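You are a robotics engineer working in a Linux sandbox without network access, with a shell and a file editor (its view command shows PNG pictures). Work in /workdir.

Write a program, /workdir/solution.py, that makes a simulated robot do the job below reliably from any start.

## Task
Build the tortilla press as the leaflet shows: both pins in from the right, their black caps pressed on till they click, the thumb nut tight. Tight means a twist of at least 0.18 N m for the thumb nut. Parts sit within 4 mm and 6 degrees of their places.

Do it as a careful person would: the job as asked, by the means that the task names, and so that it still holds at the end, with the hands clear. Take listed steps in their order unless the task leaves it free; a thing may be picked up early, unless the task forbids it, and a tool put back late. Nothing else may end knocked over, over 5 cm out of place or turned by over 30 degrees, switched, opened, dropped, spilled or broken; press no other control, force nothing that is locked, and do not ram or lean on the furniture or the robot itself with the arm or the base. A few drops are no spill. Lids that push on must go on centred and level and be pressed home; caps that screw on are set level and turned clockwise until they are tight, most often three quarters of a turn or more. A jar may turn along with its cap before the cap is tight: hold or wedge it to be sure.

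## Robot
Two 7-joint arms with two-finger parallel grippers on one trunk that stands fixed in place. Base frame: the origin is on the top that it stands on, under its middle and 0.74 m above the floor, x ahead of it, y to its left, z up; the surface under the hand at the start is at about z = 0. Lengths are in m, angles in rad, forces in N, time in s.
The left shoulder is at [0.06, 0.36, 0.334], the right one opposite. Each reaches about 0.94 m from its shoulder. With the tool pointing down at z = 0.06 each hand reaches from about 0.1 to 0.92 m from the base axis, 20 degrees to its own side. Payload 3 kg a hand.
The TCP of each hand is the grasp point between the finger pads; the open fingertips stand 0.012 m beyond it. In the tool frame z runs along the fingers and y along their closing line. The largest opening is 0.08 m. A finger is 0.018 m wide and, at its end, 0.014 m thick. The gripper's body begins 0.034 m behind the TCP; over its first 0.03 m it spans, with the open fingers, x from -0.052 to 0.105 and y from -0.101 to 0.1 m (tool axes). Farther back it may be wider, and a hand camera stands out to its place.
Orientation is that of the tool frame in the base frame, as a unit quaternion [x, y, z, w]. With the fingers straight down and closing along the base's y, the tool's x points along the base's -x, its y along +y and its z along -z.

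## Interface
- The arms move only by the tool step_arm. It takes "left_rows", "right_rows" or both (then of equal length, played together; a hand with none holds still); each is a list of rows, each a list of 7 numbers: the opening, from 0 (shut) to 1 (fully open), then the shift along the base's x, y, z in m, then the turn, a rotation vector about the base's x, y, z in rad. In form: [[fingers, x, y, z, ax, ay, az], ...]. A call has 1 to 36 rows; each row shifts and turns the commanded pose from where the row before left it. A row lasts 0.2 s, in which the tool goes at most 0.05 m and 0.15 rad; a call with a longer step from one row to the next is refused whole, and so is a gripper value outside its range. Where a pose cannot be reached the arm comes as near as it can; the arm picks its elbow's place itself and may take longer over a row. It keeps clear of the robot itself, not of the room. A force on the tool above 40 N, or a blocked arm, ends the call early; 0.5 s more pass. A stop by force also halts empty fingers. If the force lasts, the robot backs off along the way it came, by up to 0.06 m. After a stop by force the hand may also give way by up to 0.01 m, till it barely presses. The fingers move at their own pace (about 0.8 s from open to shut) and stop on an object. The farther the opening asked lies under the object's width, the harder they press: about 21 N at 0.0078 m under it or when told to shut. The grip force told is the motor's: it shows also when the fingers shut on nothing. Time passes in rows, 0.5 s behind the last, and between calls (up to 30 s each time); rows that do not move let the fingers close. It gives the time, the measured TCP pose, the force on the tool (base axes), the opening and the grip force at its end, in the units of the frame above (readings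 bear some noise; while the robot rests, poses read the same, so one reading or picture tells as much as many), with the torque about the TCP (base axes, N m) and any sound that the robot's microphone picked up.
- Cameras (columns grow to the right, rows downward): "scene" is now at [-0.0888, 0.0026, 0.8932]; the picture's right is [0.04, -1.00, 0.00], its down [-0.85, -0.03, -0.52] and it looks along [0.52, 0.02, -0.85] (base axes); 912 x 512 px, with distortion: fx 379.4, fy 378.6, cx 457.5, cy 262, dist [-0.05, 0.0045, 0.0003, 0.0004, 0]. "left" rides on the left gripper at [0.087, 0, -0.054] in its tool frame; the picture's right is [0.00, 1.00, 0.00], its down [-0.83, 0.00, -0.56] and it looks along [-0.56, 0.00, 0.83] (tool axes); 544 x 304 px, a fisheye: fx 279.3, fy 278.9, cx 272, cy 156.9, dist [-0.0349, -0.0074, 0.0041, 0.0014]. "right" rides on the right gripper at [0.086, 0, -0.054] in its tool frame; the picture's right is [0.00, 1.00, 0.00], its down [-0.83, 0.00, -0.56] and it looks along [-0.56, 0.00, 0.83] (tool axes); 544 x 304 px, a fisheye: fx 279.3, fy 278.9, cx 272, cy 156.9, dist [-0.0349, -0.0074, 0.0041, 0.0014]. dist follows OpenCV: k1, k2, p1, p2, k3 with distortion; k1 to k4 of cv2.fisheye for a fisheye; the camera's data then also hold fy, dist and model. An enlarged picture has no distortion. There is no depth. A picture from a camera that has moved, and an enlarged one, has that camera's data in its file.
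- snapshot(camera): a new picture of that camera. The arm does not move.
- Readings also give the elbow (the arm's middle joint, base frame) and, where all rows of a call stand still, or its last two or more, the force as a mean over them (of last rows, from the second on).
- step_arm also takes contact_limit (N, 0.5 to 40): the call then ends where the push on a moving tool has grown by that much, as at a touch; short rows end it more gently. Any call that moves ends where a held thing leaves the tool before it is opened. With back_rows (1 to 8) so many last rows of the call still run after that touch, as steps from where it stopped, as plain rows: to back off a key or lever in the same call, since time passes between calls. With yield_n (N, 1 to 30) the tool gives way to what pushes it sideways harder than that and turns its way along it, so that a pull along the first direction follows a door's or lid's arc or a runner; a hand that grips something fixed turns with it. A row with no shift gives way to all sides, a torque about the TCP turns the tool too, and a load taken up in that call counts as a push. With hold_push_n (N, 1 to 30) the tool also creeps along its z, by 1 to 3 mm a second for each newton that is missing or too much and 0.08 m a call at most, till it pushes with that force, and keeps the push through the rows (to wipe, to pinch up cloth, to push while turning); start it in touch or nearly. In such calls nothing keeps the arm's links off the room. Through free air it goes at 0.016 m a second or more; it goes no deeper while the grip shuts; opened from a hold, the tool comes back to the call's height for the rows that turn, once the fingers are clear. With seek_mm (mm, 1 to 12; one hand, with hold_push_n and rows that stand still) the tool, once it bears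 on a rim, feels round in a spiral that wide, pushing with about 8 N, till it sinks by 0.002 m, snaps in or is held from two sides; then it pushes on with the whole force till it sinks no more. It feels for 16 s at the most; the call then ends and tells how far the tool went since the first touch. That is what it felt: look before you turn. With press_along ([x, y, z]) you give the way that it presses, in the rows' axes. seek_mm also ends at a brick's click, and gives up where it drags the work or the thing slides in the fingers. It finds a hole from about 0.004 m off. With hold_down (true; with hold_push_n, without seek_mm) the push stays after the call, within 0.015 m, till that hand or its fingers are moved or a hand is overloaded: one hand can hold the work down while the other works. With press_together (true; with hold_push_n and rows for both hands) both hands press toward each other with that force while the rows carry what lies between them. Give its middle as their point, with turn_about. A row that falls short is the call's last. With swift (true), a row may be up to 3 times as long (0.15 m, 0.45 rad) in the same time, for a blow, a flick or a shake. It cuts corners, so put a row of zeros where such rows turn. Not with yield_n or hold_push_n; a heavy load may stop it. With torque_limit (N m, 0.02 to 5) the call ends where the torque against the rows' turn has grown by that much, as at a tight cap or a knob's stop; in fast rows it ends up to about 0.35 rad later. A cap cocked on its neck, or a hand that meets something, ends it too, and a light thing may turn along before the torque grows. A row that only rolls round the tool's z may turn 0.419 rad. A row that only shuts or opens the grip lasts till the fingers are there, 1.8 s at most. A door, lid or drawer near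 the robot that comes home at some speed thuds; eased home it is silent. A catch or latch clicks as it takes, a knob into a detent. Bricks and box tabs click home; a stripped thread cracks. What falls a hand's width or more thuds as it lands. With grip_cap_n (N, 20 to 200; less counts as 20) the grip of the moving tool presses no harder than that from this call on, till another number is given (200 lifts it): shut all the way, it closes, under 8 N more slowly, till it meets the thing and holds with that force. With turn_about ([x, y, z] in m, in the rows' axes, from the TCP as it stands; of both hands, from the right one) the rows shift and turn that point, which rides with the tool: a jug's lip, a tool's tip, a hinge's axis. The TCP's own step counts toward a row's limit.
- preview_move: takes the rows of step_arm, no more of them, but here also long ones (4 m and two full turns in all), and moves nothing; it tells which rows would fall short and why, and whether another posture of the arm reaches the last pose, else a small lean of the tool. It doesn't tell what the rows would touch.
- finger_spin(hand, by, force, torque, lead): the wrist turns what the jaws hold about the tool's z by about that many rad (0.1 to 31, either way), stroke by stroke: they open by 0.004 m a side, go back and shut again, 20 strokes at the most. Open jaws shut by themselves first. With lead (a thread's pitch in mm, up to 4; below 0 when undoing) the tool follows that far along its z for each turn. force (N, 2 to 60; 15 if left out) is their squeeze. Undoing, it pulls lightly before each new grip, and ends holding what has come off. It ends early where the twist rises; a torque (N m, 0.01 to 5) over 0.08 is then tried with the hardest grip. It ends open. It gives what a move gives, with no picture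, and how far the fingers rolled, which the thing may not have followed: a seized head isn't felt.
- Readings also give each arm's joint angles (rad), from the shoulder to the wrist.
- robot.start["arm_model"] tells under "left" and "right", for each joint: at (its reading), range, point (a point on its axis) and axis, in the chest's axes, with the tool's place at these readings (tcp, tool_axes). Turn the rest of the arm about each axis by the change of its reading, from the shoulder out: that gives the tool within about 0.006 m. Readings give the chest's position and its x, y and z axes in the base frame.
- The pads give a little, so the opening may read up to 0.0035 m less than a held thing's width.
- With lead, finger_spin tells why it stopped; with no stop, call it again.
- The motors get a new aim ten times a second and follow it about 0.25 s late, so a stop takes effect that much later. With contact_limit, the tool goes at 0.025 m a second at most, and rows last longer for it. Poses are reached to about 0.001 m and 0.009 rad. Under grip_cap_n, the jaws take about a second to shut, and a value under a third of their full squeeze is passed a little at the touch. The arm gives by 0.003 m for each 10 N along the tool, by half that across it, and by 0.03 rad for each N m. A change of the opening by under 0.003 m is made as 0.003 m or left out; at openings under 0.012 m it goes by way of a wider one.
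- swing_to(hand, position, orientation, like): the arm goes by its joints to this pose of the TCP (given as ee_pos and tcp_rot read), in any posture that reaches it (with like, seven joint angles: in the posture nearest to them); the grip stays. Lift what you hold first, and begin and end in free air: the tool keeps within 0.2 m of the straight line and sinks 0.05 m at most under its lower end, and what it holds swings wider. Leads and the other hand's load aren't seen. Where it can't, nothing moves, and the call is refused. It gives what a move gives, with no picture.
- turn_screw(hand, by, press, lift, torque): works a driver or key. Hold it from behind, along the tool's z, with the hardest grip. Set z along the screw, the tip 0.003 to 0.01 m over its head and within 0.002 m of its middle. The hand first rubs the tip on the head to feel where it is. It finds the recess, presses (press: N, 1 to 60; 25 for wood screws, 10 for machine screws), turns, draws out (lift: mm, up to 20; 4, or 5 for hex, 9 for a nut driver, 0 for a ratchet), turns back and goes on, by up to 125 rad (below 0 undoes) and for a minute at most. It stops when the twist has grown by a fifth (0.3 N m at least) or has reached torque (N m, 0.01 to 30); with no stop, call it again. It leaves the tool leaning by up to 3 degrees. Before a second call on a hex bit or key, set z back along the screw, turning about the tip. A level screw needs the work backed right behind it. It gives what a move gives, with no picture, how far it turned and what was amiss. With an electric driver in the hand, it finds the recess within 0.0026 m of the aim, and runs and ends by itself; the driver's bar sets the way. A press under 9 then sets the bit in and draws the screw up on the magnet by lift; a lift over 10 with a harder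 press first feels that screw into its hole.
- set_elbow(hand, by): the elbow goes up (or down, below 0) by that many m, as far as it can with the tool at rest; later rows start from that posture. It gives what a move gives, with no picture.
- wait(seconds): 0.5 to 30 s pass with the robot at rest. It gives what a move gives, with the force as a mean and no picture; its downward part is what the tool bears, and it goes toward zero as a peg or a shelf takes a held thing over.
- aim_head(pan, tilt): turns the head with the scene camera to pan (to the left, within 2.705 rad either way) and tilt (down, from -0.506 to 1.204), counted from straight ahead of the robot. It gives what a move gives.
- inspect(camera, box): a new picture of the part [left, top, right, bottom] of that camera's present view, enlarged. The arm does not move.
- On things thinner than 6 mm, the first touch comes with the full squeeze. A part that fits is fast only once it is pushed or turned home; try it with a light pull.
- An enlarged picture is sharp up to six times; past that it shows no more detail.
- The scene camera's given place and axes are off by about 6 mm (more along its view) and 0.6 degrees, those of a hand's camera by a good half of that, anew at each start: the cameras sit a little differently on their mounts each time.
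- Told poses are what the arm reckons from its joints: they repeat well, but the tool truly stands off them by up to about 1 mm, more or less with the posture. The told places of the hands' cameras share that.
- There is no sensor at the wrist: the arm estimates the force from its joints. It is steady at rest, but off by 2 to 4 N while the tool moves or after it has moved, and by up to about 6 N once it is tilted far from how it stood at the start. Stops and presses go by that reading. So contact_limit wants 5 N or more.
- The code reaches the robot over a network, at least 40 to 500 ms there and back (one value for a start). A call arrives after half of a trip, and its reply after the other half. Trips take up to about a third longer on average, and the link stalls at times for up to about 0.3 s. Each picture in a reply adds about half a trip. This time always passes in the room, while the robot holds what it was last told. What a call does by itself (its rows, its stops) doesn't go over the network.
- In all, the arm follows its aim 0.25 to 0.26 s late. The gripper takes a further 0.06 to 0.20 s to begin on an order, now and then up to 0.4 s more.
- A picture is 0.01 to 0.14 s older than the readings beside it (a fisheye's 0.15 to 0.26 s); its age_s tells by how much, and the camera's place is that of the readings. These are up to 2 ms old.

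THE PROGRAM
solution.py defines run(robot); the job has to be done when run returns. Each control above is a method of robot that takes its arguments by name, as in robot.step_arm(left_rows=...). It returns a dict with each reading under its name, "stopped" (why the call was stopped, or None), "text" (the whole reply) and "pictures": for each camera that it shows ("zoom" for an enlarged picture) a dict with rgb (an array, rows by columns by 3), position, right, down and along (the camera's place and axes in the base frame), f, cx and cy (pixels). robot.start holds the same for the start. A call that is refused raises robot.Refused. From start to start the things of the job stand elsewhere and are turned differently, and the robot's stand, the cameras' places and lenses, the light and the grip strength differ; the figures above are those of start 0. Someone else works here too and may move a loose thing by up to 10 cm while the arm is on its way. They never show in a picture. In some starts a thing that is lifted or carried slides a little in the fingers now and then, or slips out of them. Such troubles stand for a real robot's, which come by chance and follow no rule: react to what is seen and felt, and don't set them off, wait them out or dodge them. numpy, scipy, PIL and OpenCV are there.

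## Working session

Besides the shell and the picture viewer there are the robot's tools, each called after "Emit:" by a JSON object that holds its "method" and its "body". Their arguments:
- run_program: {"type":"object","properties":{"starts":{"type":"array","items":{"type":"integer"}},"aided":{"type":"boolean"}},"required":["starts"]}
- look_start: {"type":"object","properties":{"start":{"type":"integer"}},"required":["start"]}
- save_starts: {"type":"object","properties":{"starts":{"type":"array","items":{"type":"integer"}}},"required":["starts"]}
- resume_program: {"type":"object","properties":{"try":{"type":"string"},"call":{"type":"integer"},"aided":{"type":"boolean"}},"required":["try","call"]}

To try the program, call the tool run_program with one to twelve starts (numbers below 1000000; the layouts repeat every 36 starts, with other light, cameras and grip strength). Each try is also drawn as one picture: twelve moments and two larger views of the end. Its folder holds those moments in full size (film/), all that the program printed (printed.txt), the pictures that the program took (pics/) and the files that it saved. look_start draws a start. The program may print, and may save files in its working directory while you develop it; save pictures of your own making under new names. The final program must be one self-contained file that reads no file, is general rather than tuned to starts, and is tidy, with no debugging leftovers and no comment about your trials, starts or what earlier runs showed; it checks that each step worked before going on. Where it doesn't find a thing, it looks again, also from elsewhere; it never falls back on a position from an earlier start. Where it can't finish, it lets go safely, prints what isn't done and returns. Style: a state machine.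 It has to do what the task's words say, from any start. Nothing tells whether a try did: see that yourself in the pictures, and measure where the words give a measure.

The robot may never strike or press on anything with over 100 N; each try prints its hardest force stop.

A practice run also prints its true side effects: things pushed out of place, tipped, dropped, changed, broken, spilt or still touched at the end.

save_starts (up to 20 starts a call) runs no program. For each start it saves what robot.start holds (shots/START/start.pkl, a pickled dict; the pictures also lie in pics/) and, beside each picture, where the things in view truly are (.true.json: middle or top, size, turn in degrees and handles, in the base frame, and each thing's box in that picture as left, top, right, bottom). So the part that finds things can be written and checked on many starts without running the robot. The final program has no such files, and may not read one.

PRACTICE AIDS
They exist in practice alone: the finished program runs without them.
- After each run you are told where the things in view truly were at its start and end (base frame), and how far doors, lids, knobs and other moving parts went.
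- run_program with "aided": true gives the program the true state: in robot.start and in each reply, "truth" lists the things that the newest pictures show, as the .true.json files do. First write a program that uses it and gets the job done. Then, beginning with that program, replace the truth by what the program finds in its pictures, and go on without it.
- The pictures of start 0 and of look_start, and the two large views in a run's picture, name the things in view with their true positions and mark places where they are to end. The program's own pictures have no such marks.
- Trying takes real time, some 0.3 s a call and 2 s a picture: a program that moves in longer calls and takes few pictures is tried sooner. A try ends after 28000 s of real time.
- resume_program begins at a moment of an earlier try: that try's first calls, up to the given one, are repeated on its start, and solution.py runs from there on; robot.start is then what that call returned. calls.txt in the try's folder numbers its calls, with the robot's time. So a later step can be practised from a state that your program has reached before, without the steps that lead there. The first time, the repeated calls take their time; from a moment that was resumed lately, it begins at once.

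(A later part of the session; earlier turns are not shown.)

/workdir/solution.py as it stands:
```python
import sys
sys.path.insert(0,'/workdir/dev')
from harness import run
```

```bash
cd /workdir && cat src/50_arm.py src/60_motion.py
```

```text
# ---------------------------------------------------------------- the arm's own geometry

def hand_shape():
    shape = Shape(3.2).box((-20, 20), (-101, 101), (-46, -34)).box((-25, 25), (-103, 103), (-68, -46))
    shape.box((-32, 32), (-101, 101), (-108, -68)).box((-53, -30), (-17, 17), (-82, -44))
    shape.box((-37, 37), (-90, -20), (-147, -108)).box((-7, 7), (40, 104), (-127, -108))
    shape.include(Shape(2).box((-13, 13), (-13, 13), (-13, 13)), (93, 0, -65), turn(-34 * DEG * Y))
    shape.include(Shape(3).box((-32, 32), (-5, 5), (-5, 5)), (56, 0, -84), turn(-22 * DEG * Y))
    return shape.lathe([(46, -175), (46, -108)])


def finger_shape():
    shape = Shape(1.3).box((-9, 9), (0, 15), (3, 12)).box((-9, 9), (0, 18), (-5, 3))
    return shape.box((-10, 10), (4, 22), (-15, -5)).box((-10.5, 10.5), (8, 26), (-34, -15))


HAND, FINGER = hand_shape(), finger_shape()


def finger_poses(width):
    return [frame(Y * width / 2), frame(-Y * width / 2) @ spin(Z, np.pi)]


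def hand_solids(width):
    return Solids.join([HAND.solids] + [FINGER.solids.moved(p) for p in finger_poses(width)])


def rotations(axis, angles):
    """Rotation matrices about one axis for many angles."""
    k = np.array([[0, -axis[2], axis[1]], [axis[2], 0, -axis[0]], [-axis[1], axis[0], 0]])
    return np.eye(3) + np.sin(angles)[:, None, None] * k + (1 - np.cos(angles))[:, None, None] * (k @ k)


class Kinematics:
    """Forward and inverse kinematics of one arm for many postures at once, and its links as balls."""

    def __init__(self, model, chest):
        self.at = np.array(model['at'])
        self.low, self.high = np.array(model['range']).T
        self.middle = (self.low + self.high) / 2
        self.points = apply(chest, model['point'])
        self.axes = unit(np.array(model['axis'])) @ chest[:3, :3].T
        axes = Rotation.from_matrix(np.array(model['tool_axes']).T).as_matrix()
        self.tool = chest @ frame(model['tcp'], axes)
        shoulder, upper, elbow, wrist, roll = self.points[[1, 2, 3, 5, 6]]
        bend, flex = self.axes[[3, 5]]
        forearm = self.axes[4] * np.sign(self.axes[4] @ (wrist - elbow))
        down = self.tool[:3, 2]
        knuckle = roll + down * ((wrist - roll) @ down)
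        balls = [(1, shoulder + (upper - shoulder) * f, 0.062) for f in (0.35, 0.55, 0.75)]
        balls += [(2, elbow + bend * s, 0.057) for s in (-0.06, 0, 0.06)]
        balls += [(3, wrist - forearm * d, 0.06) for d in (0.33, 0.28, 0.22)]
        balls += [(4, wrist - forearm * d + flex * s, r) for d, s, r in (
            (0.18, 0.045, 0.052), (0.13, 0.075, 0.038), (0.08, 0.085, 0.038), (0, 0.075, 0.057), (0, 0.04, 0.057))]
        balls += [(5, wrist, 0.055), (5, (wrist + knuckle) / 2, 0.055), (5, knuckle + down * 0.005, 0.057),
                  (5, knuckle - down * 0.035, 0.055)]
        self.links, self.centres, self.radii = (np.array(column) for column in zip(*balls))
        foot = Shape(50).lathe([(78, 0), (78, 30), (66, 30), (66, 400)])
        foot.box((-155, 20), (-96, 96), (0, 30)).box((-155, 0), (-70, 70), (0, 130))
        guard = Shape(50).lathe([(106, 0), (106, 55), (97, 55), (97, 175), (76, 175), (76, 400)])
        guard.box((-185, 45), (-122, 122), (0, 55)).box((-185, 0), (-97, 97), (0, 160))
        self.column, self.keep_out = (shape.solids.moved(frame(shoulder * (1, 1, 0))) for shape in (foot, guard))

    def chain(self, postures):
        """For each posture, how each link has moved from where the model describes it."""
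        postures = np.atleast_2d(postures)
        moves = np.zeros((len(postures), 7, 4, 4))
        moves[..., 3, 3] = 1
        for j in range(7):
            rotation = rotations(self.axes[j], postures[:, j] - self.at[j])
            moves[:, j, :3, :3], moves[:, j, :3, 3] = rotation, self.points[j] - rotation @ self.points[j]
            if j:
                moves[:, j] = moves[:, j - 1] @ moves[:, j]
        return moves

    def poses(self, postures):
        return self.chain(postures)[:, 6] @ self.tool

    def balls(self, postures):
        moves = self.chain(postures)[:, self.links]
        return np.einsum('nbij,bj->nbi', moves[..., :3, :3], self.centres) + moves[..., :3, 3]

    def may_reach(self, goals):
        """Which goals aren't plainly too far away."""
        return np.linalg.norm(goals[:, :3, 3] - 0.207 * goals[:, :3, 2] - self.points[1], axis=1) < 0.8

    def solve(self, goals, seeds, rounds=30, slack=0.08):
        """Postures near the seeds that reach the goals, and which of them do."""
        postures = np.array(np.atleast_2d(seeds), float)
        goals = np.broadcast_to(goals, (len(postures), 4, 4))
        weights = np.array([1, 1, 1, 0.3, 0.3, 0.3])
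        for count in range(rounds + 1):
            moves = self.chain(postures)
            poses = moves[:, 6] @ self.tool
            twist = Rotation.from_matrix(goals[:, :3, :3] @ poses[:, :3, :3].transpose(0, 2, 1)).as_rotvec()
            error = np.c_[goals[:, :3, 3] - poses[:, :3, 3], twist] * weights
            reached = np.linalg.norm(error, axis=1) < 0.3 * MM
            if reached.all() or count == rounds:
                return postures, reached
            axes = np.einsum('njab,jb->nja', moves[..., :3, :3], self.axes)
            points = np.einsum('njab,jb->nja', moves[..., :3, :3], self.points) + moves[..., :3, 3]
            columns = np.concatenate([cross(axes, poses[:, None, :3, 3] - points), axes], 2) * weights
            pinned = (postures <= self.low + slack) | (postures >= self.high - slack)
            for _ in range(2 if pinned.any() else 1):
                gram = columns.transpose(0, 2, 1) @ columns + 2e-4 * np.eye(6)
                change = (columns @ np.linalg.solve(gram, error[..., None]))[..., 0]
                columns = columns * ~(pinned & (change * (postures - self.middle) > 0))[..., None]
            change *= np.minimum(1, 0.5 / np.maximum(np.abs(change).max(1, keepdims=True), 1e-9))
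            postures = np.clip(postures + change, self.low + slack, self.high - slack)


# ---------------------------------------------------------------- cameras and arms

FULL_OPENING = 0.08
ROW_DIGITS = 4
ROOMY = 30 * MM
PALE_WOOD = 0.16, -0.31, 4.72
SEEDS = np.array([(0, 0.2, 0, 2, 0, 1, 0)] * 2 + [(-0.64 * side, 0.2, 0.8 * side, 2, 0, 1, 0) for side in (1, -1)]
                 + [(0, 0.3, 0, 2.8, 2.6 * side, 0.1, 0) for side in (1, -1)])
Load = namedtuple('Load', 'thing grasp down')


class Trouble(Exception):
    """A step did not work out as meant."""


class Refusal(Trouble):
    """The robot would not make a move."""


class Camera:
    """One of the robot's cameras, with the estimate of how it truly sits."""

    def __init__(self, name, picture, carrier, shift, rotation):
        self.name, self.fisheye = name, picture.get('model') == 'fisheye'
        self.lens = np.array([[picture['f'], 0, picture['cx']], [0, picture['fy'], picture['cy']], [0, 0, 1]])
        self.dist, self.size = np.array(picture['dist']), np.array(picture['rgb'].shape[1::-1])
        self.seat = inverse(carrier) @ told_pose(picture)
        self.mount = Estimate(shift=(shift, shift, 2 * shift), rotation=rotation)
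        self.white = np.array(PALE_WOOD, np.float32)

    def pose(self, carrier):
        return carrier @ self.seat @ self.mount.pose

    def pixels(self, carrier, points):
        local = apply(inverse(self.pose(carrier)), points)
        local[:, 2] = np.maximum(local[:, 2], 0.3 * np.linalg.norm(local, axis=1))
        project = cv2.fisheye.projectPoints if self.fisheye else cv2.projectPoints
        return project(local[:, None], np.zeros(3), np.zeros(3), self.lens, self.dist)[0][:, 0]

    def sees(self, carrier, point, screen):
        pixel = self.pixels(carrier, point[None])[0]
        inside = (np.abs(pixel - self.size / 2) < self.size / 2 - 8).all()
        return inside and not screen.hide(point[None], self.pose(carrier)[:3, 3])[0]

    def box(self, carrier, points):
        """The part of the picture that holds the points, or that is nearest to them."""
        pixels = np.clip(self.pixels(carrier, points), 0, self.size)
        half = np.maximum(np.ptp(pixels, axis=0) / 2, self.size / 14)
        middle = np.clip((pixels.min(0) + pixels.max(0)) / 2, half, self.size - half)
        return np.r_[middle - half, middle + half].tolist()


class Arm:
    """One arm: its readings, its motions and the planning of free paths."""

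    def __init__(self, cell, name):
        self.cell, self.name = cell, name
        start = cell.readings
        chest = frame(start['chest position'], Rotation.from_matrix(np.array(start['chest axes']).T).as_matrix())
        self.model = Kinematics(start['arm_model'][name], chest)
        self.side = np.sign(self.model.points[0, 1])
        self.camera = Camera(name, start['pictures'][name], self.pose, 2.5 * MM, 0.35 * DEG)
        self.aim, self.opening, self.load, self.exits = self.pose, FULL_OPENING, None, []
        self.berth = frame((0.42, 0.36 * self.side, 0.42), turn(np.pi * Y))
        self.berth_posture = self.postures(self.berth[None], ENVELOPE)[0][0]
        self.parked = self.solids_at(self.berth_posture, self.berth, FULL_OPENING)

    def reading(self, key):
        return np.array(self.cell.readings[f'{self.name}_{key}'])

    @property
    def pose(self):
        return frame(self.reading('ee_pos'), Rotation.from_quat(self.reading('tcp_rot')).as_matrix())

    @property
    def posture(self):
        return self.reading('joint angles')

    @property
    def width(self):
        return float(self.reading('gripper_width'))

    @property
    def empty(self):
        """Whether the fingers have shut on nothing."""
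        return self.width < 2.5 * MM

    @property
    def force(self):
        return self.reading('ft_force')

    @property
    def twist(self):
        return self.reading('wrist_torque')[2]

    @property
    def other(self):
        return next(arm for arm in self.cell.arms if arm is not self)

    @property
    def solids(self):
        return self.solids_at(self.posture, self.pose, self.width)

    def solids_at(self, posture, pose, width):
        balls = self.model.balls(posture)[0]
        links = Solids([frame(b) for b in balls], np.repeat(self.model.radii, 3), np.ones(len(balls)))
        return Solids.join([links, self.model.column, hand_solids(width).moved(pose)])

    # -------- moving

    def command(self, control, **arguments):
        """Call one of the robot's controls; tells why it stopped early, if it did."""
        try:
            self.cell.readings = reply = getattr(self.cell.robot, control)(**arguments)
        except self.cell.robot.Refused as refusal:
            raise Refusal(f'{control} was refused: {refusal}') from None
        self.cell.sounds += str(reply.get('heard', ''))
        for arm in self.cell.arms:
            if arm.load:
                arm.load.thing.pose = arm.pose @ arm.load.grasp
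        return reply['stopped']

    def move(self, goal, pace=30 * MM, settle=0, **options):
        """Go straight to the goal, by at most `pace` a row; tells why it stopped early, if it did."""
        start, step = self.aim, step_between(self.aim, goal)
        count = int(np.ceil(max(np.linalg.norm(step[:3]) / pace, np.linalg.norm(step[3:]) / 0.12, 1)))
        track = np.round(np.linspace(0, step, count + 1), ROW_DIGITS)
        steps = [*np.diff(track, axis=0), *np.zeros((settle, 6))]
        for first in range(0, len(steps), 36):
            stopped = self.command('step_arm', **self.rows(steps[first:first + 36]), **options)
            if stopped:
                way = unit(step[:3])
                on_line = frame(start[:3, 3] + way * (step_between(start, self.pose)[:3] @ way), self.pose[:3, :3])
                self.aim = on_line if "on the row's line" in self.cell.readings['text'] else self.pose
                return stopped
        self.aim = nudged(start, track[-1])
        return None

    def rows(self, steps):
        return {f'{self.name}_rows': [[self.opening / FULL_OPENING, *map(float, step)] for step in steps]}

    def feel_in(self, way, push):
        """Feel round for the hole that the load has missed, and push it in."""
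        self.command('step_arm', **self.rows(np.zeros((2, 6))), press_along=way.tolist(), hold_push_n=push, seek_mm=4)
        self.aim = self.pose

    def go(self, goal, pace=30 * MM, settle=4):
        """Go straight to the goal through what should be free air."""
        stopped = self.move(goal, pace, settle)
        if stopped or distance(self.pose, goal) > 5 * MM:
            self.aim = self.pose
            raise Trouble(f'the {self.name} hand fell short: {stopped}')

    def withdraw(self):
        """Go back to free air by the way that was noted on going in."""
        while self.exits:
            self.go(self.exits.pop(0), pace=15 * MM, settle=0 if self.exits else 2)

    def grip(self, opening):
        self.opening = float(np.clip(opening, 0, FULL_OPENING))
        return self.move(self.aim)

    def swing(self, posture, pose):
        stopped = self.command('swing_to', hand=self.name, position=pose[:3, 3].tolist(), like=posture.tolist(),
                               orientation=Rotation.from_matrix(pose[:3, :3]).as_quat().tolist())
        self.aim = self.pose if stopped else pose
        if stopped:
            raise Trouble(f'the {self.name} arm was stopped on its way: {stopped}')

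    def travel(self, posture, pose):
        """Take the tool to a pose in a given posture, round whatever is in the way.
        A swing that is refused is cut in two; if a short one is, that posture is shunned."""
        refused, stops = [], self.route(posture, [])
        while stops:
            try:
                self.swing(stops[0], self.model.poses(stops[0])[0] if stops[1:] else pose)
                stops.pop(0)
            except Refusal:
                if np.abs(self.posture - stops[0]).max() > 0.25:
                    stops.insert(0, (self.posture + stops[0]) / 2)
                elif stops[1:] and len(refused) < 6:
                    refused.append(stops[0])
                    stops = self.route(posture, refused)
                else:
                    raise
        self.command('wait', seconds=0.8)

    def hold(self, thing):
        """Note how the thing sits in the fingers, and which way gravity pulls it there."""
        self.load = Load(thing, inverse(self.pose) @ thing.pose, -self.pose[2, :3])

    # -------- planning

    def obstacles(self, *ignored):
        held = [self.load.thing] if self.load else []
        return Solids.join([self.cell.world.obstacles(*ignored, *held), self.other.solids])

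    def link_gaps(self, postures, solids):
        balls = self.model.balls(postures)
        distances = solids.distances(balls.reshape(-1, 3)).min(0).reshape(balls.shape[:2])
        return (distances - self.model.radii).min(1)

    def hand_gaps(self, poses, solids, width, reach=ROOMY):
        """The room left round the hand's body, and round its fingers."""
        solids = Solids.join([solids, self.model.keep_out])
        fingers = [FINGER.cloud.gaps(poses @ finger, solids, reach) for finger in finger_poses(width)]
        return HAND.cloud.gaps(poses, solids, reach), np.minimum(*fingers)

    def gaps(self, postures, solids):
        """The room left round the whole arm and its load."""
        poses = self.model.poses(postures)
        gaps = [self.link_gaps(postures, solids), *self.hand_gaps(poses, solids, self.width)]
        if self.load:
            gaps.append(self.load.thing.shape.cloud.gaps(poses @ self.load.grasp, solids, ROOMY))
        return np.min(gaps, 0)

    def strain(self, postures, solids):
        """How awkward postures are; infinite where a link comes too near to something."""
        model = self.model
        slack = np.minimum(postures - model.low, model.high - postures)
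        cramped = (np.maximum(0.4 - slack, 0) ** 2).sum(1) * 10
        stretched = np.maximum(0.9 - postures[:, 3], 0) * 3
        gaps = self.link_gaps(postures, solids)
        costs = cramped + stretched + 0.2 * postures[:, 2] ** 2 + np.maximum(1 - gaps / (1.5 * ROOMY), 0) * 2
        return np.where(gaps > 12 * MM, costs + 0.05 * np.abs(postures - self.posture).sum(1), np.inf)

    def postures(self, poses, solids):
        """The least awkward posture for each pose, and its strain."""
        model = self.model
        reach = poses[:, :3, 3] - 0.2 * poses[:, :3, 2] - model.points[0]
        heading = np.arctan2(reach[:, 1], reach[:, 0])
        count = len(SEEDS) - 2 * (np.linalg.norm(reach[:, :2], axis=1).min() > 0.36)
        seeds = np.tile(SEEDS[:count], (len(poses), 1, 1))
        seeds[..., 0] += heading[:, None] * model.axes[0, 2]
        seeds, goals = seeds.reshape(-1, 7), np.repeat(poses, count, 0)
        seeds[:, 6] = model.middle[6]
        tools = model.poses(seeds)
        twist = Rotation.from_matrix(tools[:, :3, :3].transpose(0, 2, 1) @ goals[:, :3, :3]).as_quat(canonical=True)
        roll = 2 * np.arctan2(twist[:, 2], twist[:, 3])
        roll[1::count] -= 2 * np.pi * np.sign(roll[1::count])
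        seeds[:, 6] += np.clip(roll, -2.6, 2.6) * np.sign(model.axes[6] @ model.tool[:3, 2])
        postures, reached = model.solve(goals, seeds, 20)
        costs = np.where(reached, self.strain(postures, solids), np.inf).reshape(-1, count)
        return postures.reshape(-1, count, 7)[np.arange(len(poses)), costs.argmin(1)], costs.min(1)

    def route(self, goal, refused):
        """The postures to swing through on the way to the goal posture, keeping off the refused ones."""
        solids = self.obstacles()
        ends = np.array([self.posture, goal])

        def passable(pair, gaps):
            track = np.linspace(*pair, 40)
            return (all(np.abs(track - posture).max(1).min() > 0.9 * min(np.abs(ends - posture).max(1).min(), 0.3)
                        for posture in refused) and self.can_swing(*pair, solids, *gaps))

        if passable(ends, self.gaps(ends, solids)):
            return [goal]
        random = self.cell.random
        blend = np.repeat([0, 0.3, 0.5, 0.7, 1], 4)[:, None]
        seeds = ends[0] * (1 - blend) + ends[1] * blend
        poses = self.model.poses(seeds)
        poses[:, 2, 3] += np.tile([0.05, 0.11, 0.2, 0.32], 5)
        nodes = np.concatenate([ends, self.model.solve(poses, seeds)[0]])
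        blocked = set()
        for spread in (0.15, 0.3, 0.5, 0.7):
            gaps = self.gaps(nodes, solids)
            lengths = 0.7 + np.abs(nodes[:, None] - nodes[None]).max(2)
            usable = (gaps > 10 * MM) | (np.arange(len(nodes)) < 2)
            lengths[~usable] = lengths[:, ~usable] = np.inf
            for i, j in blocked:
                lengths[i, j] = lengths[j, i] = np.inf
            free = set()
            for _ in range(60):
                before = dijkstra(lengths, indices=1, return_predecessors=True)[1]
                if before[0] < 0:
                    break
                path = [0]
                while path[-1] != 1:
                    path.append(before[path[-1]])
                for i, j in zip(path, path[1:]):
                    if (i, j) not in free and not passable(nodes[[i, j]], gaps[[i, j]]):
                        blocked.add((i, j))
                        lengths[i, j] = lengths[j, i] = np.inf
                        break
                    free.add((i, j))
                else:
                    return list(nodes[path[1:]])
            more = nodes[random.integers(len(nodes), size=40)] + random.normal(0, spread, (40, 7))
            nodes = np.concatenate([nodes, np.clip(more, self.model.low + 0.2, self.model.high - 0.2)])
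        raise Trouble(f'no free way for the {self.name} arm')

    def can_swing(self, start, end, solids, start_gap, end_gap):
        blend = np.linspace(0, 1, 3 + int(np.abs(end - start).max() / 0.025))[:, None]
        postures = start + blend * (end - start)
        track = self.model.poses(postures)[:, :3, 3]
        straight = track[0] + blend * (track[-1] - track[0])
        if np.linalg.norm(track - straight, axis=1).max() > 0.15 or track[:, 2].min() < straight[:, 2].min() - 0.03:
            return False
        needed = np.full(len(blend), 18 * MM)
        for posture, gap in ((start, start_gap), (end, end_gap)):
            needed = np.minimum(needed, min(gap, 0.8 * gap) - 1.5 * MM + 0.04 * np.abs(postures - posture).max(1))
        return all((self.gaps(postures[k::4], solids) >= needed[k::4]).all() for k in (2, 0, 1, 3) if k < len(blend))

    # -------- looking

    def stand_to_see(self, point, range_, heading=None, slant=25 * DEG, ignored=(), earlier=()):
        """Put the camera at that range from the point, looking at it along the heading (seen from above),
        at the slant from upright and from another side than the earlier views, as nearly as the room allows."""
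        yaws, slants = (g.ravel() for g in np.meshgrid(np.arange(0, 360, 22.5) * DEG, np.array([5, 20, 35, 50]) * DEG))
        sight = turn(-28 * DEG * Y) @ Z
        poses = np.array([frame(point, turn(Z * yaw) @ turn(Y * (np.pi + 28 * DEG - s)))
                          @ frame(-range_ * sight - self.camera.seat[:3, 3]) for yaw, s in zip(yaws, slants)])
        eyes = self.camera.pose(poses)[:, :3, 3]
        solids = self.obstacles()
        postures, costs = self.postures(poses, solids)
        costs += 3 * np.abs(slants - slant)
        if heading is not None:
            costs += 4 * (1 - np.cos(yaws - heading))
        for view in earlier:
            costs += 3 * np.exp(-(angle_between(eyes - point, view.eye - point) / (30 * DEG)) ** 2)
        screen = self.obstacles(*ignored)
        target = point + 12 * MM * np.array([X, -X, Y, -Y, Z]) + 5 * MM * Z
        costs += [3 * screen.hide(target, eye).mean() for eye in eyes]
        costs[self.gaps(postures, solids) < 20 * MM] = np.inf
        for best in np.argsort(costs)[:4]:
            if np.isfinite(costs[best]):
                try:
                    return self.travel(postures[best], poses[best])
                except Trouble as trouble:
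                    print('Another viewpoint is tried:', trouble)
        raise Trouble(f'the {self.name} camera cannot get a view')

    def park(self):
        if np.abs(step_between(self.pose, self.berth)).max() > 0.02:
            self.travel(self.berth_posture, self.berth)

    def look(self, points, stance=None):
        return self.cell.look(self.camera, self.pose, points, stance)


class Cell:
    """The robot, its cameras and what it knows of the table."""

    def __init__(self, robot):
        self.robot, self.readings, self.sounds = robot, robot.start, ''
        self.world, self.random, self.shunned = World(), np.random.default_rng(0), []
        self.head = Camera('scene', robot.start['pictures']['scene'], np.eye(4), 5 * MM, 0.6 * DEG)
        self.arms = self.left, self.right = Arm(self, 'left'), Arm(self, 'right')
        self.head_stance = Estimate(shift=LOCKED, rotation=LOCKED)

    def arms_for(self, point):
        """Both arms, the one on the point's side first."""
        return sorted(self.arms, key=lambda arm: -arm.side * point[1])

    def park(self):
        for arm in sorted(self.arms, key=lambda arm: -arm.pose[2, 3]):
            arm.park()

    def squeeze(self, shift):
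        """Shift the right hand by that much, and the left one against it."""
        rows = {}
        for arm, share in ((self.left, -shift), (self.right, shift)):
            rows.update(arm.rows([np.r_[share, 0, 0, 0], np.zeros(6), np.zeros(6)]))
            arm.aim = shifted(arm.aim, share)
        return self.right.command('step_arm', **rows)

    def look(self, camera, carrier, points, stance=None):
        """An enlarged picture that holds the points."""
        picture = self.robot.inspect(camera=camera.name, box=camera.box(carrier, points))['pictures']['zoom']
        view = View(picture, camera, carrier, stance or Estimate())
        robot = Solids.join([arm.solids for arm in self.arms]).grown(8 * MM * (camera is self.head))
        view.screen = robot.pick(robot.distances(view.eye[None])[:, 0] > 12 * MM)
        return view
```

```bash
cd /workdir && cat dev/harness.py && cat cfg.py && cat lg.sh && python3 cfg.py keep=1 maxt=4 && rm -f halt
```

```text
"""Development wrapper: logs calls and fits, saves checkpoints. solution.py: from harness import run"""
import sys, os, json, pickle, time, traceback
sys.path.insert(0,'/workdir/dev')
import sol; from sol import *
from dv import overlay
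np.set_printoptions(precision=2,suppress=True,linewidth=200)
CFG=json.load(open('/workdir/dev/cfg.json'))
LOG=None; T0=time.time()
def log(*a):
    if LOG: print(*a,file=LOG,flush=True)
    else: print(*a)
def mm(v): return (np.asarray(v)*1000).round(1)
def show(d): return f'{mm(d[:3])} {(np.asarray(d[3:])/DEG).round(1)}'
class Proxy:
    def __init__(s,robot,n=0): s.robot,s.n,s.start,s.Refused=robot,n,robot.start,robot.Refused
    def __getattr__(s,name):
        def call(**k):
            s.n+=1
            try: r=getattr(s.robot,name)(**k)
            except s.Refused as e: log(f'  #{s.n} {name} REFUSED {e}'); raise
            if name!='inspect':
                o={a:b for a,b in k.items() if not a.endswith('rows') and a not in('like','orientation','position','hand')}
                for h in('left','right'):
                    if k.get('hand')==h or h+'_rows' in k:
                        rows=np.array(k.get(h+'_rows',[[0]*7])); m=f"{len(rows)}r {mm(rows[:,1:4].sum(0))}" if h+'_rows' in k else name
                        log(f"  #{s.n} t{r['t']:.0f} {h[0]} {m} {o or ''} -> {mm(r[h+'_ee_pos'])} F{np.round(r[h+'_ft_force'],1)} w{r[h+'_gripper_width']*1000:.1f}"+(f" G{r[h+'_grasp_force']:.0f}" if r[h+'_grasp_force']>3 else ''),'STOP' if r['stopped'] else '')
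                odd=[l for l in r['text'].split('\n') if l.strip() and not l.startswith(('left_','right_','t:','chest','head')) and 'joints allow' not in l]
                if odd: log('     ',' | '.join(odd).replace("; the commanded pose now lies on the row's line, as far along as the tool got",'').replace('the force on the tool changed by as much as was asked','touch')[:500])
            return r
        return call
KNOWN={'stopped','text','t','pictures','truth','chest position','chest axes','head pan, tilt'}
GLOB={id(v):k for k,v in vars(sol).items() if isinstance(v,Kind)}; GLOB.update({id(v.shape):k+'.shape' for k,v in vars(sol).items() if isinstance(v,Kind)})
class P(pickle.Pickler):
    def persistent_id(s,o): return 'robot' if isinstance(o,Proxy) else GLOB.get(id(o))
class U(pickle.Unpickler):
    robot=None
    def persistent_load(s,k): return s.robot if k=='robot' else eval(k,vars(sol))
def load(path,robot=None):
    u=U(open(path,'rb')); u.robot=robot; return u.load()
def save(obj,path): P(open(path,'wb')).dump(obj)
ROBOT=None; N=[0]
def picture(tag,view,bodies,screen):
    N[0]+=1; os.makedirs('ov',exist_ok=True)
    cv2.imwrite(f'ov/{ROBOT.n if ROBOT else 0:04}_{tag}.jpg',overlay(view,bodies,screen)[...,::-1])
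def wrap():
    r0,s0,g0,c0,p0=sol.resight,sol.sight_load,sol.register,sol.confirm,sol.plan_move
    def keep(tag,*a):
        if CFG.get('keep'): os.makedirs('fits',exist_ok=True); save(a,f'fits/{ROBOT.n:04}_{tag}.pkl')
    def resight(world,thing,views):
        keep('see',world,thing,views); b=thing.pose; ok=r0(world,thing,views)
        log(f'   resight {thing.kind.name} {ok} {thing.score:.2f} d',show(step_between(b,thing.pose)),'at',mm(thing.position),thing.pose[:3,2].round(2)); picture('see',views[-1],[thing],world.solids(thing)); return ok
    def sight_load(arm,view):
        keep('load',arm,view); b=arm.load.grasp; ok=s0(arm,view); t=arm.load.thing
        log(f'   load {ok} {t.score:.2f} d',show(step_between(b,arm.load.grasp))); picture('load',view,[t],arm.cell.world.solids(t)); return ok
    def register(world,views,head,arm=None):
        keep('reg',world,views,head,arm); b=world.base.pose; s=g0(world,views,head,arm)
        sh=lambda v:'%.0f/%.0f'%tuple(np.sum([edges_found(t,v,world.solids(t),.8*MM) for t in world.press],0))
        log(f'   register {s:.2f} {sh(views[-1])} {sh(head)} d',show(step_between(b,world.base.pose)),'at',mm(world.base.position),'head',mm(head.stance.position))
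        for v,t in((views[-1],'reg'),(head,'head')): picture(t,v,world.press,Solids.join([v.screen,world.solids(*world.press)]))
        return s
    b0=sol.Job.confirm_built
    def confirm_built(job,name,views):
        keep('conf',job,name,views); s=b0(job,name,views); t=job.built.get(name,job.part); screen=job.world.solids(t); nom=job.world.base.pose@STEPS_BY_NAME[name].seat
        log(f'   confirm {name} {s:.2f}',*['%.2f/%.2f/%.1f'%support(t,[v],screen) for v in views[-2:]],'off',show(step_between(t.kind.matched(nom,t.pose),t.pose))); picture('conf',views[-2:][0],[t],screen)
        return s
    sol.Job.confirm_built=confirm_built
    def plan_move(cell,thing,site,*a):
        t=time.time(); p=p0(cell,thing,site,*a); tilt=lambda v:int(np.degrees(np.arccos(np.clip(-v.tool[2,2],-1,1)))+.5)
        log(f'   plan {thing.kind.name} {mm(thing.position)} {time.time()-t:.0f}s',p and f'{p.arm.name} {p.cost:.1f} g {p.grasp.cost:.1f} {p.grasp.family} pick {p.pick.cost:.1f}/{tilt(p.pick)} place {p.place.cost:.1f}/{tilt(p.place)} {"" if p.site is site else mm(p.site.pose[:3,3])}'); return p
    sol.resight,sol.sight_load,sol.register,sol.plan_move=resight,sight_load,register,plan_move
    f0=sol.Search.find
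    def find(self,kinds,*a):
        n=len(self.world.things); t=time.time(); m=f0(self,kinds,*a)
        if len(kinds)<4: keep('find',self.world,self.views,self.low,self.high,kinds,n)
        log(f'   find {time.time()-t:.0f}s',' | '.join(f'{t.kind.name} {t.score:.2f} {(t.position*1000).round().astype(int)}' for t in self.world.things[n:]),'MISSING' if m else '',[k.name for k in m] or '',*(['leads',*[f'{t.kind.name} {t.score:.2f} {(t.position*1000).round().astype(int)}' for t in sorted(self.leads,key=lambda t:-t.score)[:3]]] if m else []))
        if len(kinds)<4 and kinds[0].holds: [picture(f'find{i}',v,self.world.things[n:],Solids()) for i,v in enumerate(self.views[-3:])]
        return m
    sol.Search.find=find
sol.Load.__new__.__defaults__=(Z,)
def upgrade(job):
    for a in job.cell.arms:
        a.__dict__.setdefault('exits',[]); a.model.middle=(a.model.low+a.model.high)/2
        if not hasattr(a.model,'keep_out'): a.model.keep_out=a.model.column.grown(25*MM)
    for k,v in dict(sounds='',random=np.random.default_rng(0),shunned=[]).items(): job.cell.__dict__.setdefault(k,v)
    job.world.__dict__.setdefault('misses',[])
    for k,v in dict(beside=None,wrench=None,risked=None,effort=0,retries=0,surveyed=True,placed=False,secured=False,arm=job.plan.arm if job.plan else job.cell.right).items(): job.__dict__.setdefault(k,v)
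def inject(job,name,done):
    """drop=state:step,step.. opens the fingers once there (dev only)"""
    for item in CFG.get('drop','').split(';'):
        if item:
            st,steps=item.split(':'); n=len(job.built)
            if st==name and n not in done and (steps=='all' or str(n) in steps.split(',')):
                done.add(n); a=job.arm; log('INJECT drop',job.step.name,mm(job.part.position)); a.grip(a.width+12*MM); a.grip(0); return job.recover
def run(robot):
    global LOG,ROBOT
    LOG=open('log.txt','w'); wrap(); ROBOT=robot=Proxy(robot); os.makedirs('ck',exist_ok=True)
    nt=[0]
    def pr(*a): log('PRINT',*a); print(*a); nt[0]+=not str(a[0]).startswith(('twists','Another'))
    sol.print=pr
    if 'arm_model' not in robot.start or robot.start['t']>0:
        robot.n=int(os.path.basename(CFG['ck']).split('_')[0]); job,name=load(CFG['ck'],robot); upgrade(job); state=getattr(job,CFG.get('state') or name)
    else: job=Job(robot); state=job.survey_table
    done=set()
    try:
        if CFG.get('exp'):
            g=dict(globals(),job=job,robot=robot); exec(open(CFG['exp']).read(),g); return
        while state:
            name=state.__name__; st=STEPS[len(job.built)].name if len(job.built)<len(STEPS) else 'end'
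            log(f'== #{robot.n} {name} [{st}] real {time.time()-T0:.0f} cpu {time.process_time():.0f}')
            save((job,name),f'ck/{robot.n:04}_{name}.pkl')
            if CFG.get('stop')==[st,name] or os.path.exists('halt') or os.path.exists('/workdir/halt'): break
            state=inject(job,name,done) or job.advance(state)
            if nt[0]>int(CFG.get('maxt',99)): break
    except Exception:
        log(traceback.format_exc()); print(traceback.format_exc()[-300:])
    log(f'== #{robot.n} end built {len(job.built)} real {time.time()-T0:.0f} cpu {time.process_time():.0f}'); print('built',len(job.built))
import sys,json,subprocess
subprocess.run(['python3','/workdir/build.py'])
c={}
for a in sys.argv[1:]:
    k,v=a.split('=',1); c[k]=v.split(',') if k=='stop' else v
if 'ck' in c:
    import glob; r,n=c['ck'].split('/')[:2]; f=sorted(glob.glob(f'/workdir/runs/{r}*/ck/{int(n):04}_{c.pop("at","")}*'),key=lambda f:__import__('os').path.getmtime(f)); c['ck']=f[0]; print(f)
json.dump(c,open('/workdir/dev/cfg.json','w'))
open('/workdir/solution.py','w').write("import sys\nsys.path.insert(0,'/workdir/dev')\nfrom harness import run\n")
#!/bin/sh
# lg.sh run_start [from-pattern] [n] [width]
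d=$(ls -d /workdir/runs/$1 /workdir/runs/$1_* /workdir/runs/${1%_*}_start${1#*_} 2>/dev/null | tail -1); sed -n "/${2:-.}/,\$p" $d/log.txt | grep -v "^  #.*swing_to\|^  #.* wait" | sed 's/ real [0-9]* cpu [0-9]*//; s/  */ /g; s/\[ /[/g; s/stopped in row//' | cut -c1-${4:-165} | head -${3:-90}
```

Emit:
{"method": "run_program", "body": {"starts": [0,4,8,13,14,27]}}

```text
start 0: the program ran to its end; ended at 1438 s after 821 calls; force stops 0; side effects: none; picture: runs/032_start0/film.png
truly, at the start (base frame, m): short post middle [0.763, -0.335, 0.013], turned -110.0 degrees; tall post middle [0.62, -0.196, 0.058], turned 90.0 degrees; short post middle [0.671, -0.046, 0.013], turned -9.0 degrees; tall post middle [0.62, -0.136, 0.058], turned 90.0 degrees; press plate middle [0.498, -0.276, 0.027], turned 176.0 degrees; dowel middle [0.356, 0.252, 0.005], turned 95.0 degrees; dowel middle [0.356, 0.36, 0.005], turned 85.0 degrees; pressure block middle [0.474, 0.205, 0.013], turned 73.0 degrees; press lever middle [0.55, 0.29, 0.038], turned -180.0 degrees; red grip middle [0.246, 0.263, 0.015], turned 10.0 degrees; long pin middle [0.67, 0.288, 0.022], turned 83.0 degrees; short pin middle [0.615, 0.256, 0.022], turned 88.0 degrees; thumb nut middle [0.38, 0.41, 0.012], turned 167.0 degrees; pin cap middle [0.684, -0.251, 0.015], turned -175.0 degrees; pin cap middle [0.715, -0.197, 0.012], turned -3.0 degrees; press base middle [0.53, 0.024, 0.016], turned 90.0 degrees
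truly, at the end (base frame, m): short post middle [0.632, 0.092, 0.037], turned 90.0 degrees; tall post middle [0.432, 0.048, 0.064], turned 90.0 degrees; short post middle [0.632, -0.044, 0.037], turned -90.0 degrees; tall post middle [0.432, 0.001, 0.064], turned 90.0 degrees; press plate middle [0.553, 0.023, 0.053], turned 90.0 degrees; dowel middle [0.537, -0.015, 0.076], turned -169.0 degrees; dowel middle [0.537, 0.061, 0.076], turned 116.0 degrees; pressure block middle [0.538, 0.023, 0.081], turned 90.0 degrees; press lever middle [0.535, 0.025, 0.12], turned 89.0 degrees; red grip middle [0.638, 0.024, 0.125], turned 132.0 degrees; long pin middle [0.631, 0.024, 0.042], turned 88.0 degrees; short pin middle [0.431, 0.025, 0.099], turned 5.0 degrees; thumb nut middle [0.638, 0.024, 0.146], turned 37.0 degrees; pin cap middle [0.631, -0.066, 0.042], turned 0.0 degrees; pin cap middle [0.431, -0.02, 0.099], turned 180.0 degrees; pin board middle [0.54, 0.284, 0.012], turned 90.0 degrees
Trouble: the cap of the short pin does not go in
Trouble: the cap of the short pin does not go in
Trouble: the cap of the short pin does not go in
twists [-0.01  0.    0.01 -0.04 -0.01 -0.01 -0.03 -0.03 -0.02 -0.02  0.21  0.17  0.02 -0.02  0.04  0.04  0.12  0.14  0.21  0.21]
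built 15

start 4: the program ran to its end; ended at 1248 s after 769 calls; force stops 0; side effects: none; picture: runs/032_start4/film.png
truly, at the start (base frame, m): short post middle [0.649, -0.151, 0.029], turned 116.0 degrees; tall post middle [0.577, -0.222, 0.058], turned 89.0 degrees; short post middle [0.631, -0.292, 0.029], turned -52.0 degrees; tall post middle [0.579, -0.162, 0.058], turned 89.0 degrees; press plate middle [0.424, -0.34, 0.027], turned -143.0 degrees; dowel middle [0.339, 0.279, 0.024], turned -128.0 degrees; dowel middle [0.328, 0.221, 0.024], turned 34.0 degrees; pressure block middle [0.429, 0.197, 0.013], turned -58.0 degrees; press lever middle [0.5, 0.29, 0.038], turned -180.0 degrees; red grip middle [0.44, 0.278, 0.021], turned -3.0 degrees; long pin middle [0.62, 0.288, 0.022], turned 75.0 degrees; short pin middle [0.565, 0.256, 0.022], turned 86.0 degrees; thumb nut middle [0.369, 0.431, 0.01], turned 7.0 degrees; pin cap middle [0.652, -0.337, 0.015], turned -67.0 degrees; pin cap middle [0.65, -0.212, 0.015], turned -47.0 degrees; press base middle [0.48, 0.024, 0.016], turned 90.0 degrees
truly, at the end (base frame, m): short post middle [0.582, 0.092, 0.037], turned 90.0 degrees; tall post middle [0.382, 0.048, 0.064], turned 90.0 degrees; short post middle [0.582, -0.044, 0.037], turned -90.0 degrees; tall post middle [0.382, 0.001, 0.064], turned 90.0 degrees; press plate middle [0.503, 0.024, 0.053], turned 90.0 degrees; dowel middle [0.488, -0.014, 0.076], turned -169.0 degrees; dowel middle [0.488, 0.062, 0.076], turned 19.0 degrees; pressure block middle [0.488, 0.023, 0.081], turned -90.0 degrees; press lever middle [0.485, 0.025, 0.12], turned 90.0 degrees; red grip middle [0.588, 0.024, 0.125], turned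 0.0 degrees; long pin middle [0.581, 0.023, 0.042], turned 88.0 degrees; short pin middle [0.382, 0.025, 0.099], turned 4.0 degrees; thumb nut middle [0.587, 0.024, 0.146], turned -101.0 degrees; pin cap middle [0.581, -0.067, 0.042], turned -180.0 degrees; pin cap middle [0.382, -0.02, 0.099], turned 180.0 degrees; pin board middle [0.49, 0.284, 0.012], turned 90.0 degrees
Trouble: the cap of the long pin does not go in
Trouble: the cap of the short pin does not go in
Trouble: the cap of the short pin does not go in
Trouble: the cap of the short pin does not go in
twists [-0.05 -0.01 -0.04 -0.03 -0.01 -0.04 -0.02  0.   -0.04 -0.01 -0.02 -0.03 -0.01 -0.01  0.01 -0.04  0.17  0.14  0.16  0.06  0.26  0.14  0.24  0.22]
built 15

start 8: the program ran to its end; ended at 465 s after 245 calls; force stops 0; side effects: none; picture: runs/032_start8/film.png
truly, at the start (base frame, m): short post middle [0.72, -0.362, 0.012], turned 165.0 degrees; tall post middle [0.57, -0.196, 0.058], turned 90.0 degrees; short post middle [0.483, -0.14, 0.029], turned -160.0 degrees; tall post middle [0.57, -0.136, 0.058], turned 90.0 degrees; press plate middle [0.388, -0.316, 0.027], turned -42.0 degrees; dowel middle [0.398, 0.269, 0.024], turned 89.0 degrees; pressure block middle [0.435, 0.254, 0.013], turned 90.0 degrees; press lever middle [0.5, 0.29, 0.038], turned -180.0 degrees; red grip middle [0.408, 0.153, 0.021], turned 159.0 degrees; long pin middle [0.62, 0.288, 0.022], turned 67.0 degrees; short pin middle [0.565, 0.256, 0.022], turned 84.0 degrees; thumb nut middle [0.276, 0.442, 0.006], turned -45.0 degrees; pin cap middle [0.609, -0.303, 0.015], turned -142.0 degrees; pin cap middle [0.675, -0.195, 0.009], turned -99.0 degrees; post board middle [0.49,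 -0.226, 0.013], turned 90.0 degrees; pin board middle [0.49, 0.284, 0.012], turned 90.0 degrees
truly, at the end (base frame, m): short post middle [0.582, -0.044, 0.037], turned -89.0 degrees; tall post middle [0.382, 0.047, 0.064], turned 90.0 degrees; short post middle [0.583, 0.092, 0.037], turned -90.0 degrees; tall post middle [0.382, 0.001, 0.064], turned 90.0 degrees; press plate middle [0.496, 0.025, 0.053], turned 90.0 degrees; dowel middle [0.398, 0.269, 0.024], turned 89.0 degrees; dowel middle [0.264, 0.271, 0.018], turned 121.0 degrees; pressure block middle [0.435, 0.254, 0.013], turned 90.0 degrees; press lever middle [0.5, 0.29, 0.038], turned -180.0 degrees; red grip middle [0.408, 0.153, 0.021], turned 159.0 degrees; long pin middle [0.62, 0.288, 0.022], turned 67.0 degrees; short pin middle [0.565, 0.256, 0.022], turned 84.0 degrees; thumb nut middle [0.276, 0.442, 0.006], turned -45.0 degrees; pin cap middle [0.609, -0.303, 0.015], turned -142.0 degrees; pin cap middle [0.675, -0.195, 0.009], turned -99.0 degrees; press base middle [0.48, 0.024, 0.016], turned 90.0 degrees
Trouble: the plate does not go in
Trouble: the plate is not seen in the fingers
Trouble: the plate is not seen in the fingers
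The plate is not seen in its place
Trouble: there is no way to take the plate
built 4

start 13: the program ran to its end; ended at 1378 s after 680 calls; force stops 0; side effects: none; picture: runs/032_start13/film.png
truly, at the start (base frame, m): short post middle [0.455, -0.345, 0.029], turned 15.0 degrees; tall post middle [0.564, -0.199, 0.058], turned 90.0 degrees; short post middle [0.612, -0.251, 0.029], turned -29.0 degrees; tall post middle [0.564, -0.139, 0.058], turned 90.0 degrees; press plate middle [0.418, -0.192, 0.027], turned -176.0 degrees; dowel middle [0.299, 0.307, 0.005], turned 89.0 degrees; dowel middle [0.361, 0.295, 0.024], turned -70.0 degrees; pressure block middle [0.433, 0.278, 0.013], turned -106.0 degrees; press lever middle [0.494, 0.282, 0.038], turned -177.0 degrees; red grip middle [0.431, 0.183, 0.021], turned -26.0 degrees; long pin middle [0.614, 0.286, 0.022], turned 71.0 degrees; short pin middle [0.561, 0.252, 0.022], turned 87.0 degrees; thumb nut middle [0.391, 0.451, 0.006], turned 19.0 degrees; pin cap middle [0.647, -0.381, 0.009], turned -174.0 degrees; pin cap middle [0.621, -0.177, 0.015], turned -75.0 degrees; pin board middle [0.485, 0.276, 0.012], turned 93.0 degrees
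truly, at the end (base frame, m): short post middle [0.581, -0.047, 0.037], turned 90.0 degrees; tall post middle [0.382, 0.048, 0.064], turned 89.0 degrees; short post middle [0.582, 0.089, 0.037], turned 89.0 degrees; tall post middle [0.381, 0.001, 0.064], turned 89.0 degrees; press plate middle [0.504, 0.022, 0.053], turned 90.0 degrees; dowel middle [0.487, -0.017, 0.076], turned 123.0 degrees; dowel middle [0.488, 0.059, 0.076], turned -81.0 degrees; pressure block middle [0.488, 0.021, 0.081], turned -91.0 degrees; press lever middle [0.485, 0.023, 0.12], turned 88.0 degrees; red grip middle [0.587, 0.02, 0.125], turned -49.0 degrees; long pin middle [0.582, 0.02, 0.042], turned 82.0 degrees; short pin middle [0.382, 0.026, 0.099], turned 16.0 degrees; thumb nut middle [0.587, 0.02, 0.146], turned 103.0 degrees; pin cap middle [0.581, -0.07, 0.042], turned 180.0 degrees; pin cap middle [0.381, -0.019, 0.099], turned -1.0 degrees; pin board middle [0.485, 0.276, 0.012], turned 93.0 degrees
Trouble: the cap of the short pin is not where it was
twists [ 0.   -0.01  0.01 -0.04 -0.03 -0.03 -0.02  0.    0.02  0.01  0.03 -0.03  0.02  0.39  0.07  0.01  0.2   0.16  0.3 ]
built 15

start 14: the program ran to its end; ended at 348 s after 197 calls; force stops 0; side effects: none; picture: runs/032_start14/film.png
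truly, at the start (base frame, m): short post middle [0.537, -0.347, 0.029], turned 96.0 degrees; tall post middle [0.579, -0.193, 0.058], turned 96.0 degrees; short post middle [0.456, -0.107, 0.029], turned -111.0 degrees; tall post middle [0.573, -0.134, 0.058], turned 96.0 degrees; press plate middle [0.441, -0.237, 0.027], turned 96.0 degrees; dowel middle [0.333, 0.191, 0.024], turned 8.0 degrees; dowel middle [0.414, 0.174, 0.024], turned -143.0 degrees; pressure block middle [0.435, 0.254, 0.013], turned 90.0 degrees; press lever middle [0.5, 0.29, 0.038], turned -180.0 degrees; red grip middle [0.231, 0.3, 0.015], turned 73.0 degrees; long pin middle [0.62, 0.288, 0.022], turned 80.0 degrees; short pin middle [0.565, 0.256, 0.022], turned 87.0 degrees; thumb nut middle [0.372, 0.404, 0.012], turned 50.0 degrees; pin cap middle [0.611, -0.349, 0.015], turned -78.0 degrees; pin cap middle [0.659, -0.217, 0.015], turned -156.0 degrees; post board middle [0.502, -0.231, 0.013], turned 96.0 degrees
truly, at the end (base frame, m): short post middle [0.582, -0.044, 0.037], turned 90.0 degrees; tall post middle [0.382, 0.047, 0.064], turned 90.0 degrees; short post middle [0.582, 0.092, 0.037], turned -91.0 degrees; tall post middle [0.382, 0.0, 0.064], turned 90.0 degrees; press plate middle [0.499, 0.026, 0.053], turned 89.0 degrees; dowel middle [0.333, 0.191, 0.024], turned 8.0 degrees; dowel middle [0.414, 0.174, 0.024], turned -143.0 degrees; pressure block middle [0.435, 0.254, 0.013], turned 90.0 degrees; press lever middle [0.5, 0.29, 0.038], turned -180.0 degrees; red grip middle [0.231, 0.3, 0.015], turned 73.0 degrees; long pin middle [0.62, 0.288, 0.022], turned 80.0 degrees; short pin middle [0.565, 0.256, 0.022], turned 87.0 degrees; thumb nut middle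 [0.372, 0.404, 0.012], turned 50.0 degrees; pin cap middle [0.611, -0.349, 0.015], turned -78.0 degrees; pin cap middle [0.659, -0.217, 0.015], turned -156.0 degrees; press base middle [0.48, 0.024, 0.016], turned 90.0 degrees
The plate is not seen in its place
Trouble: there is no way to take the plate
Trouble: there is no way to take the plate
Trouble: there is no way to take the plate
Trouble: there is no way to take the plate
built 4

start 27: the program ran to its end; ended at 1194 s after 727 calls; force stops 0; side effects: none; picture: runs/032_start27/film.png
truly, at the start (base frame, m): short post middle [0.647, -0.347, 0.029], turned -87.0 degrees; tall post middle [0.582, -0.219, 0.058], turned 85.0 degrees; short post middle [0.649, -0.087, 0.023], turned -169.0 degrees; tall post middle [0.587, -0.159, 0.058], turned 85.0 degrees; press plate middle [0.407, -0.327, 0.027], turned -160.0 degrees; dowel middle [0.406, 0.163, 0.024], turned -136.0 degrees; dowel middle [0.3, 0.281, 0.018], turned 166.0 degrees; pressure block middle [0.234, 0.32, 0.007], turned 98.0 degrees; press lever middle [0.5, 0.29, 0.038], turned 180.0 degrees; red grip middle [0.436, 0.259, 0.021], turned 174.0 degrees; long pin middle [0.62, 0.288, 0.022], turned 66.0 degrees; short pin middle [0.565, 0.256, 0.022], turned 84.0 degrees; thumb nut middle [0.406, 0.445, 0.006], turned 117.0 degrees; pin cap middle [0.675, -0.311, 0.009], turned -96.0 degrees; pin cap middle [0.649, -0.228, 0.015], turned 144.0 degrees; pin board middle [0.49, 0.284, 0.012], turned 90.0 degrees
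truly, at the end (base frame, m): short post middle [0.582, 0.089, 0.037], turned -91.0 degrees; tall post middle [0.381, 0.047, 0.064], turned 89.0 degrees; short post middle [0.58, -0.048, 0.037], turned -90.0 degrees; tall post middle [0.38, 0.001, 0.064], turned 89.0 degrees; press plate middle [0.523, 0.004, 0.072], turned 97.0 degrees; dowel middle [0.406, 0.163, 0.024], turned -136.0 degrees; dowel middle [0.3, 0.281, 0.018], turned 166.0 degrees; pressure block middle [0.234, 0.32, 0.007], turned 98.0 degrees; press lever middle [0.5, 0.29, 0.038], turned 180.0 degrees; red grip middle [0.436, 0.259, 0.021], turned 174.0 degrees; long pin middle [0.62, 0.288, 0.022], turned 66.0 degrees; short pin middle [0.565, 0.256, 0.022], turned 84.0 degrees; thumb nut middle [0.406, 0.445, 0.006], turned 117.0 degrees; pin cap middle [0.675, -0.311, 0.009], turned -96.0 degrees; pin cap middle [0.649, -0.228, 0.015], turned 144.0 degrees; press base middle [0.479, 0.022, 0.016], turned 89.0 degrees
Trouble: the right arm was stopped on its way: stopped (right hand): the held thing left the tool; the commanded pose is now the measured one
The plate is not seen in its place
Trouble: the plate is not to be found
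Trouble: the plate is not to be found
Trouble: the plate is not to be found
built 4
```

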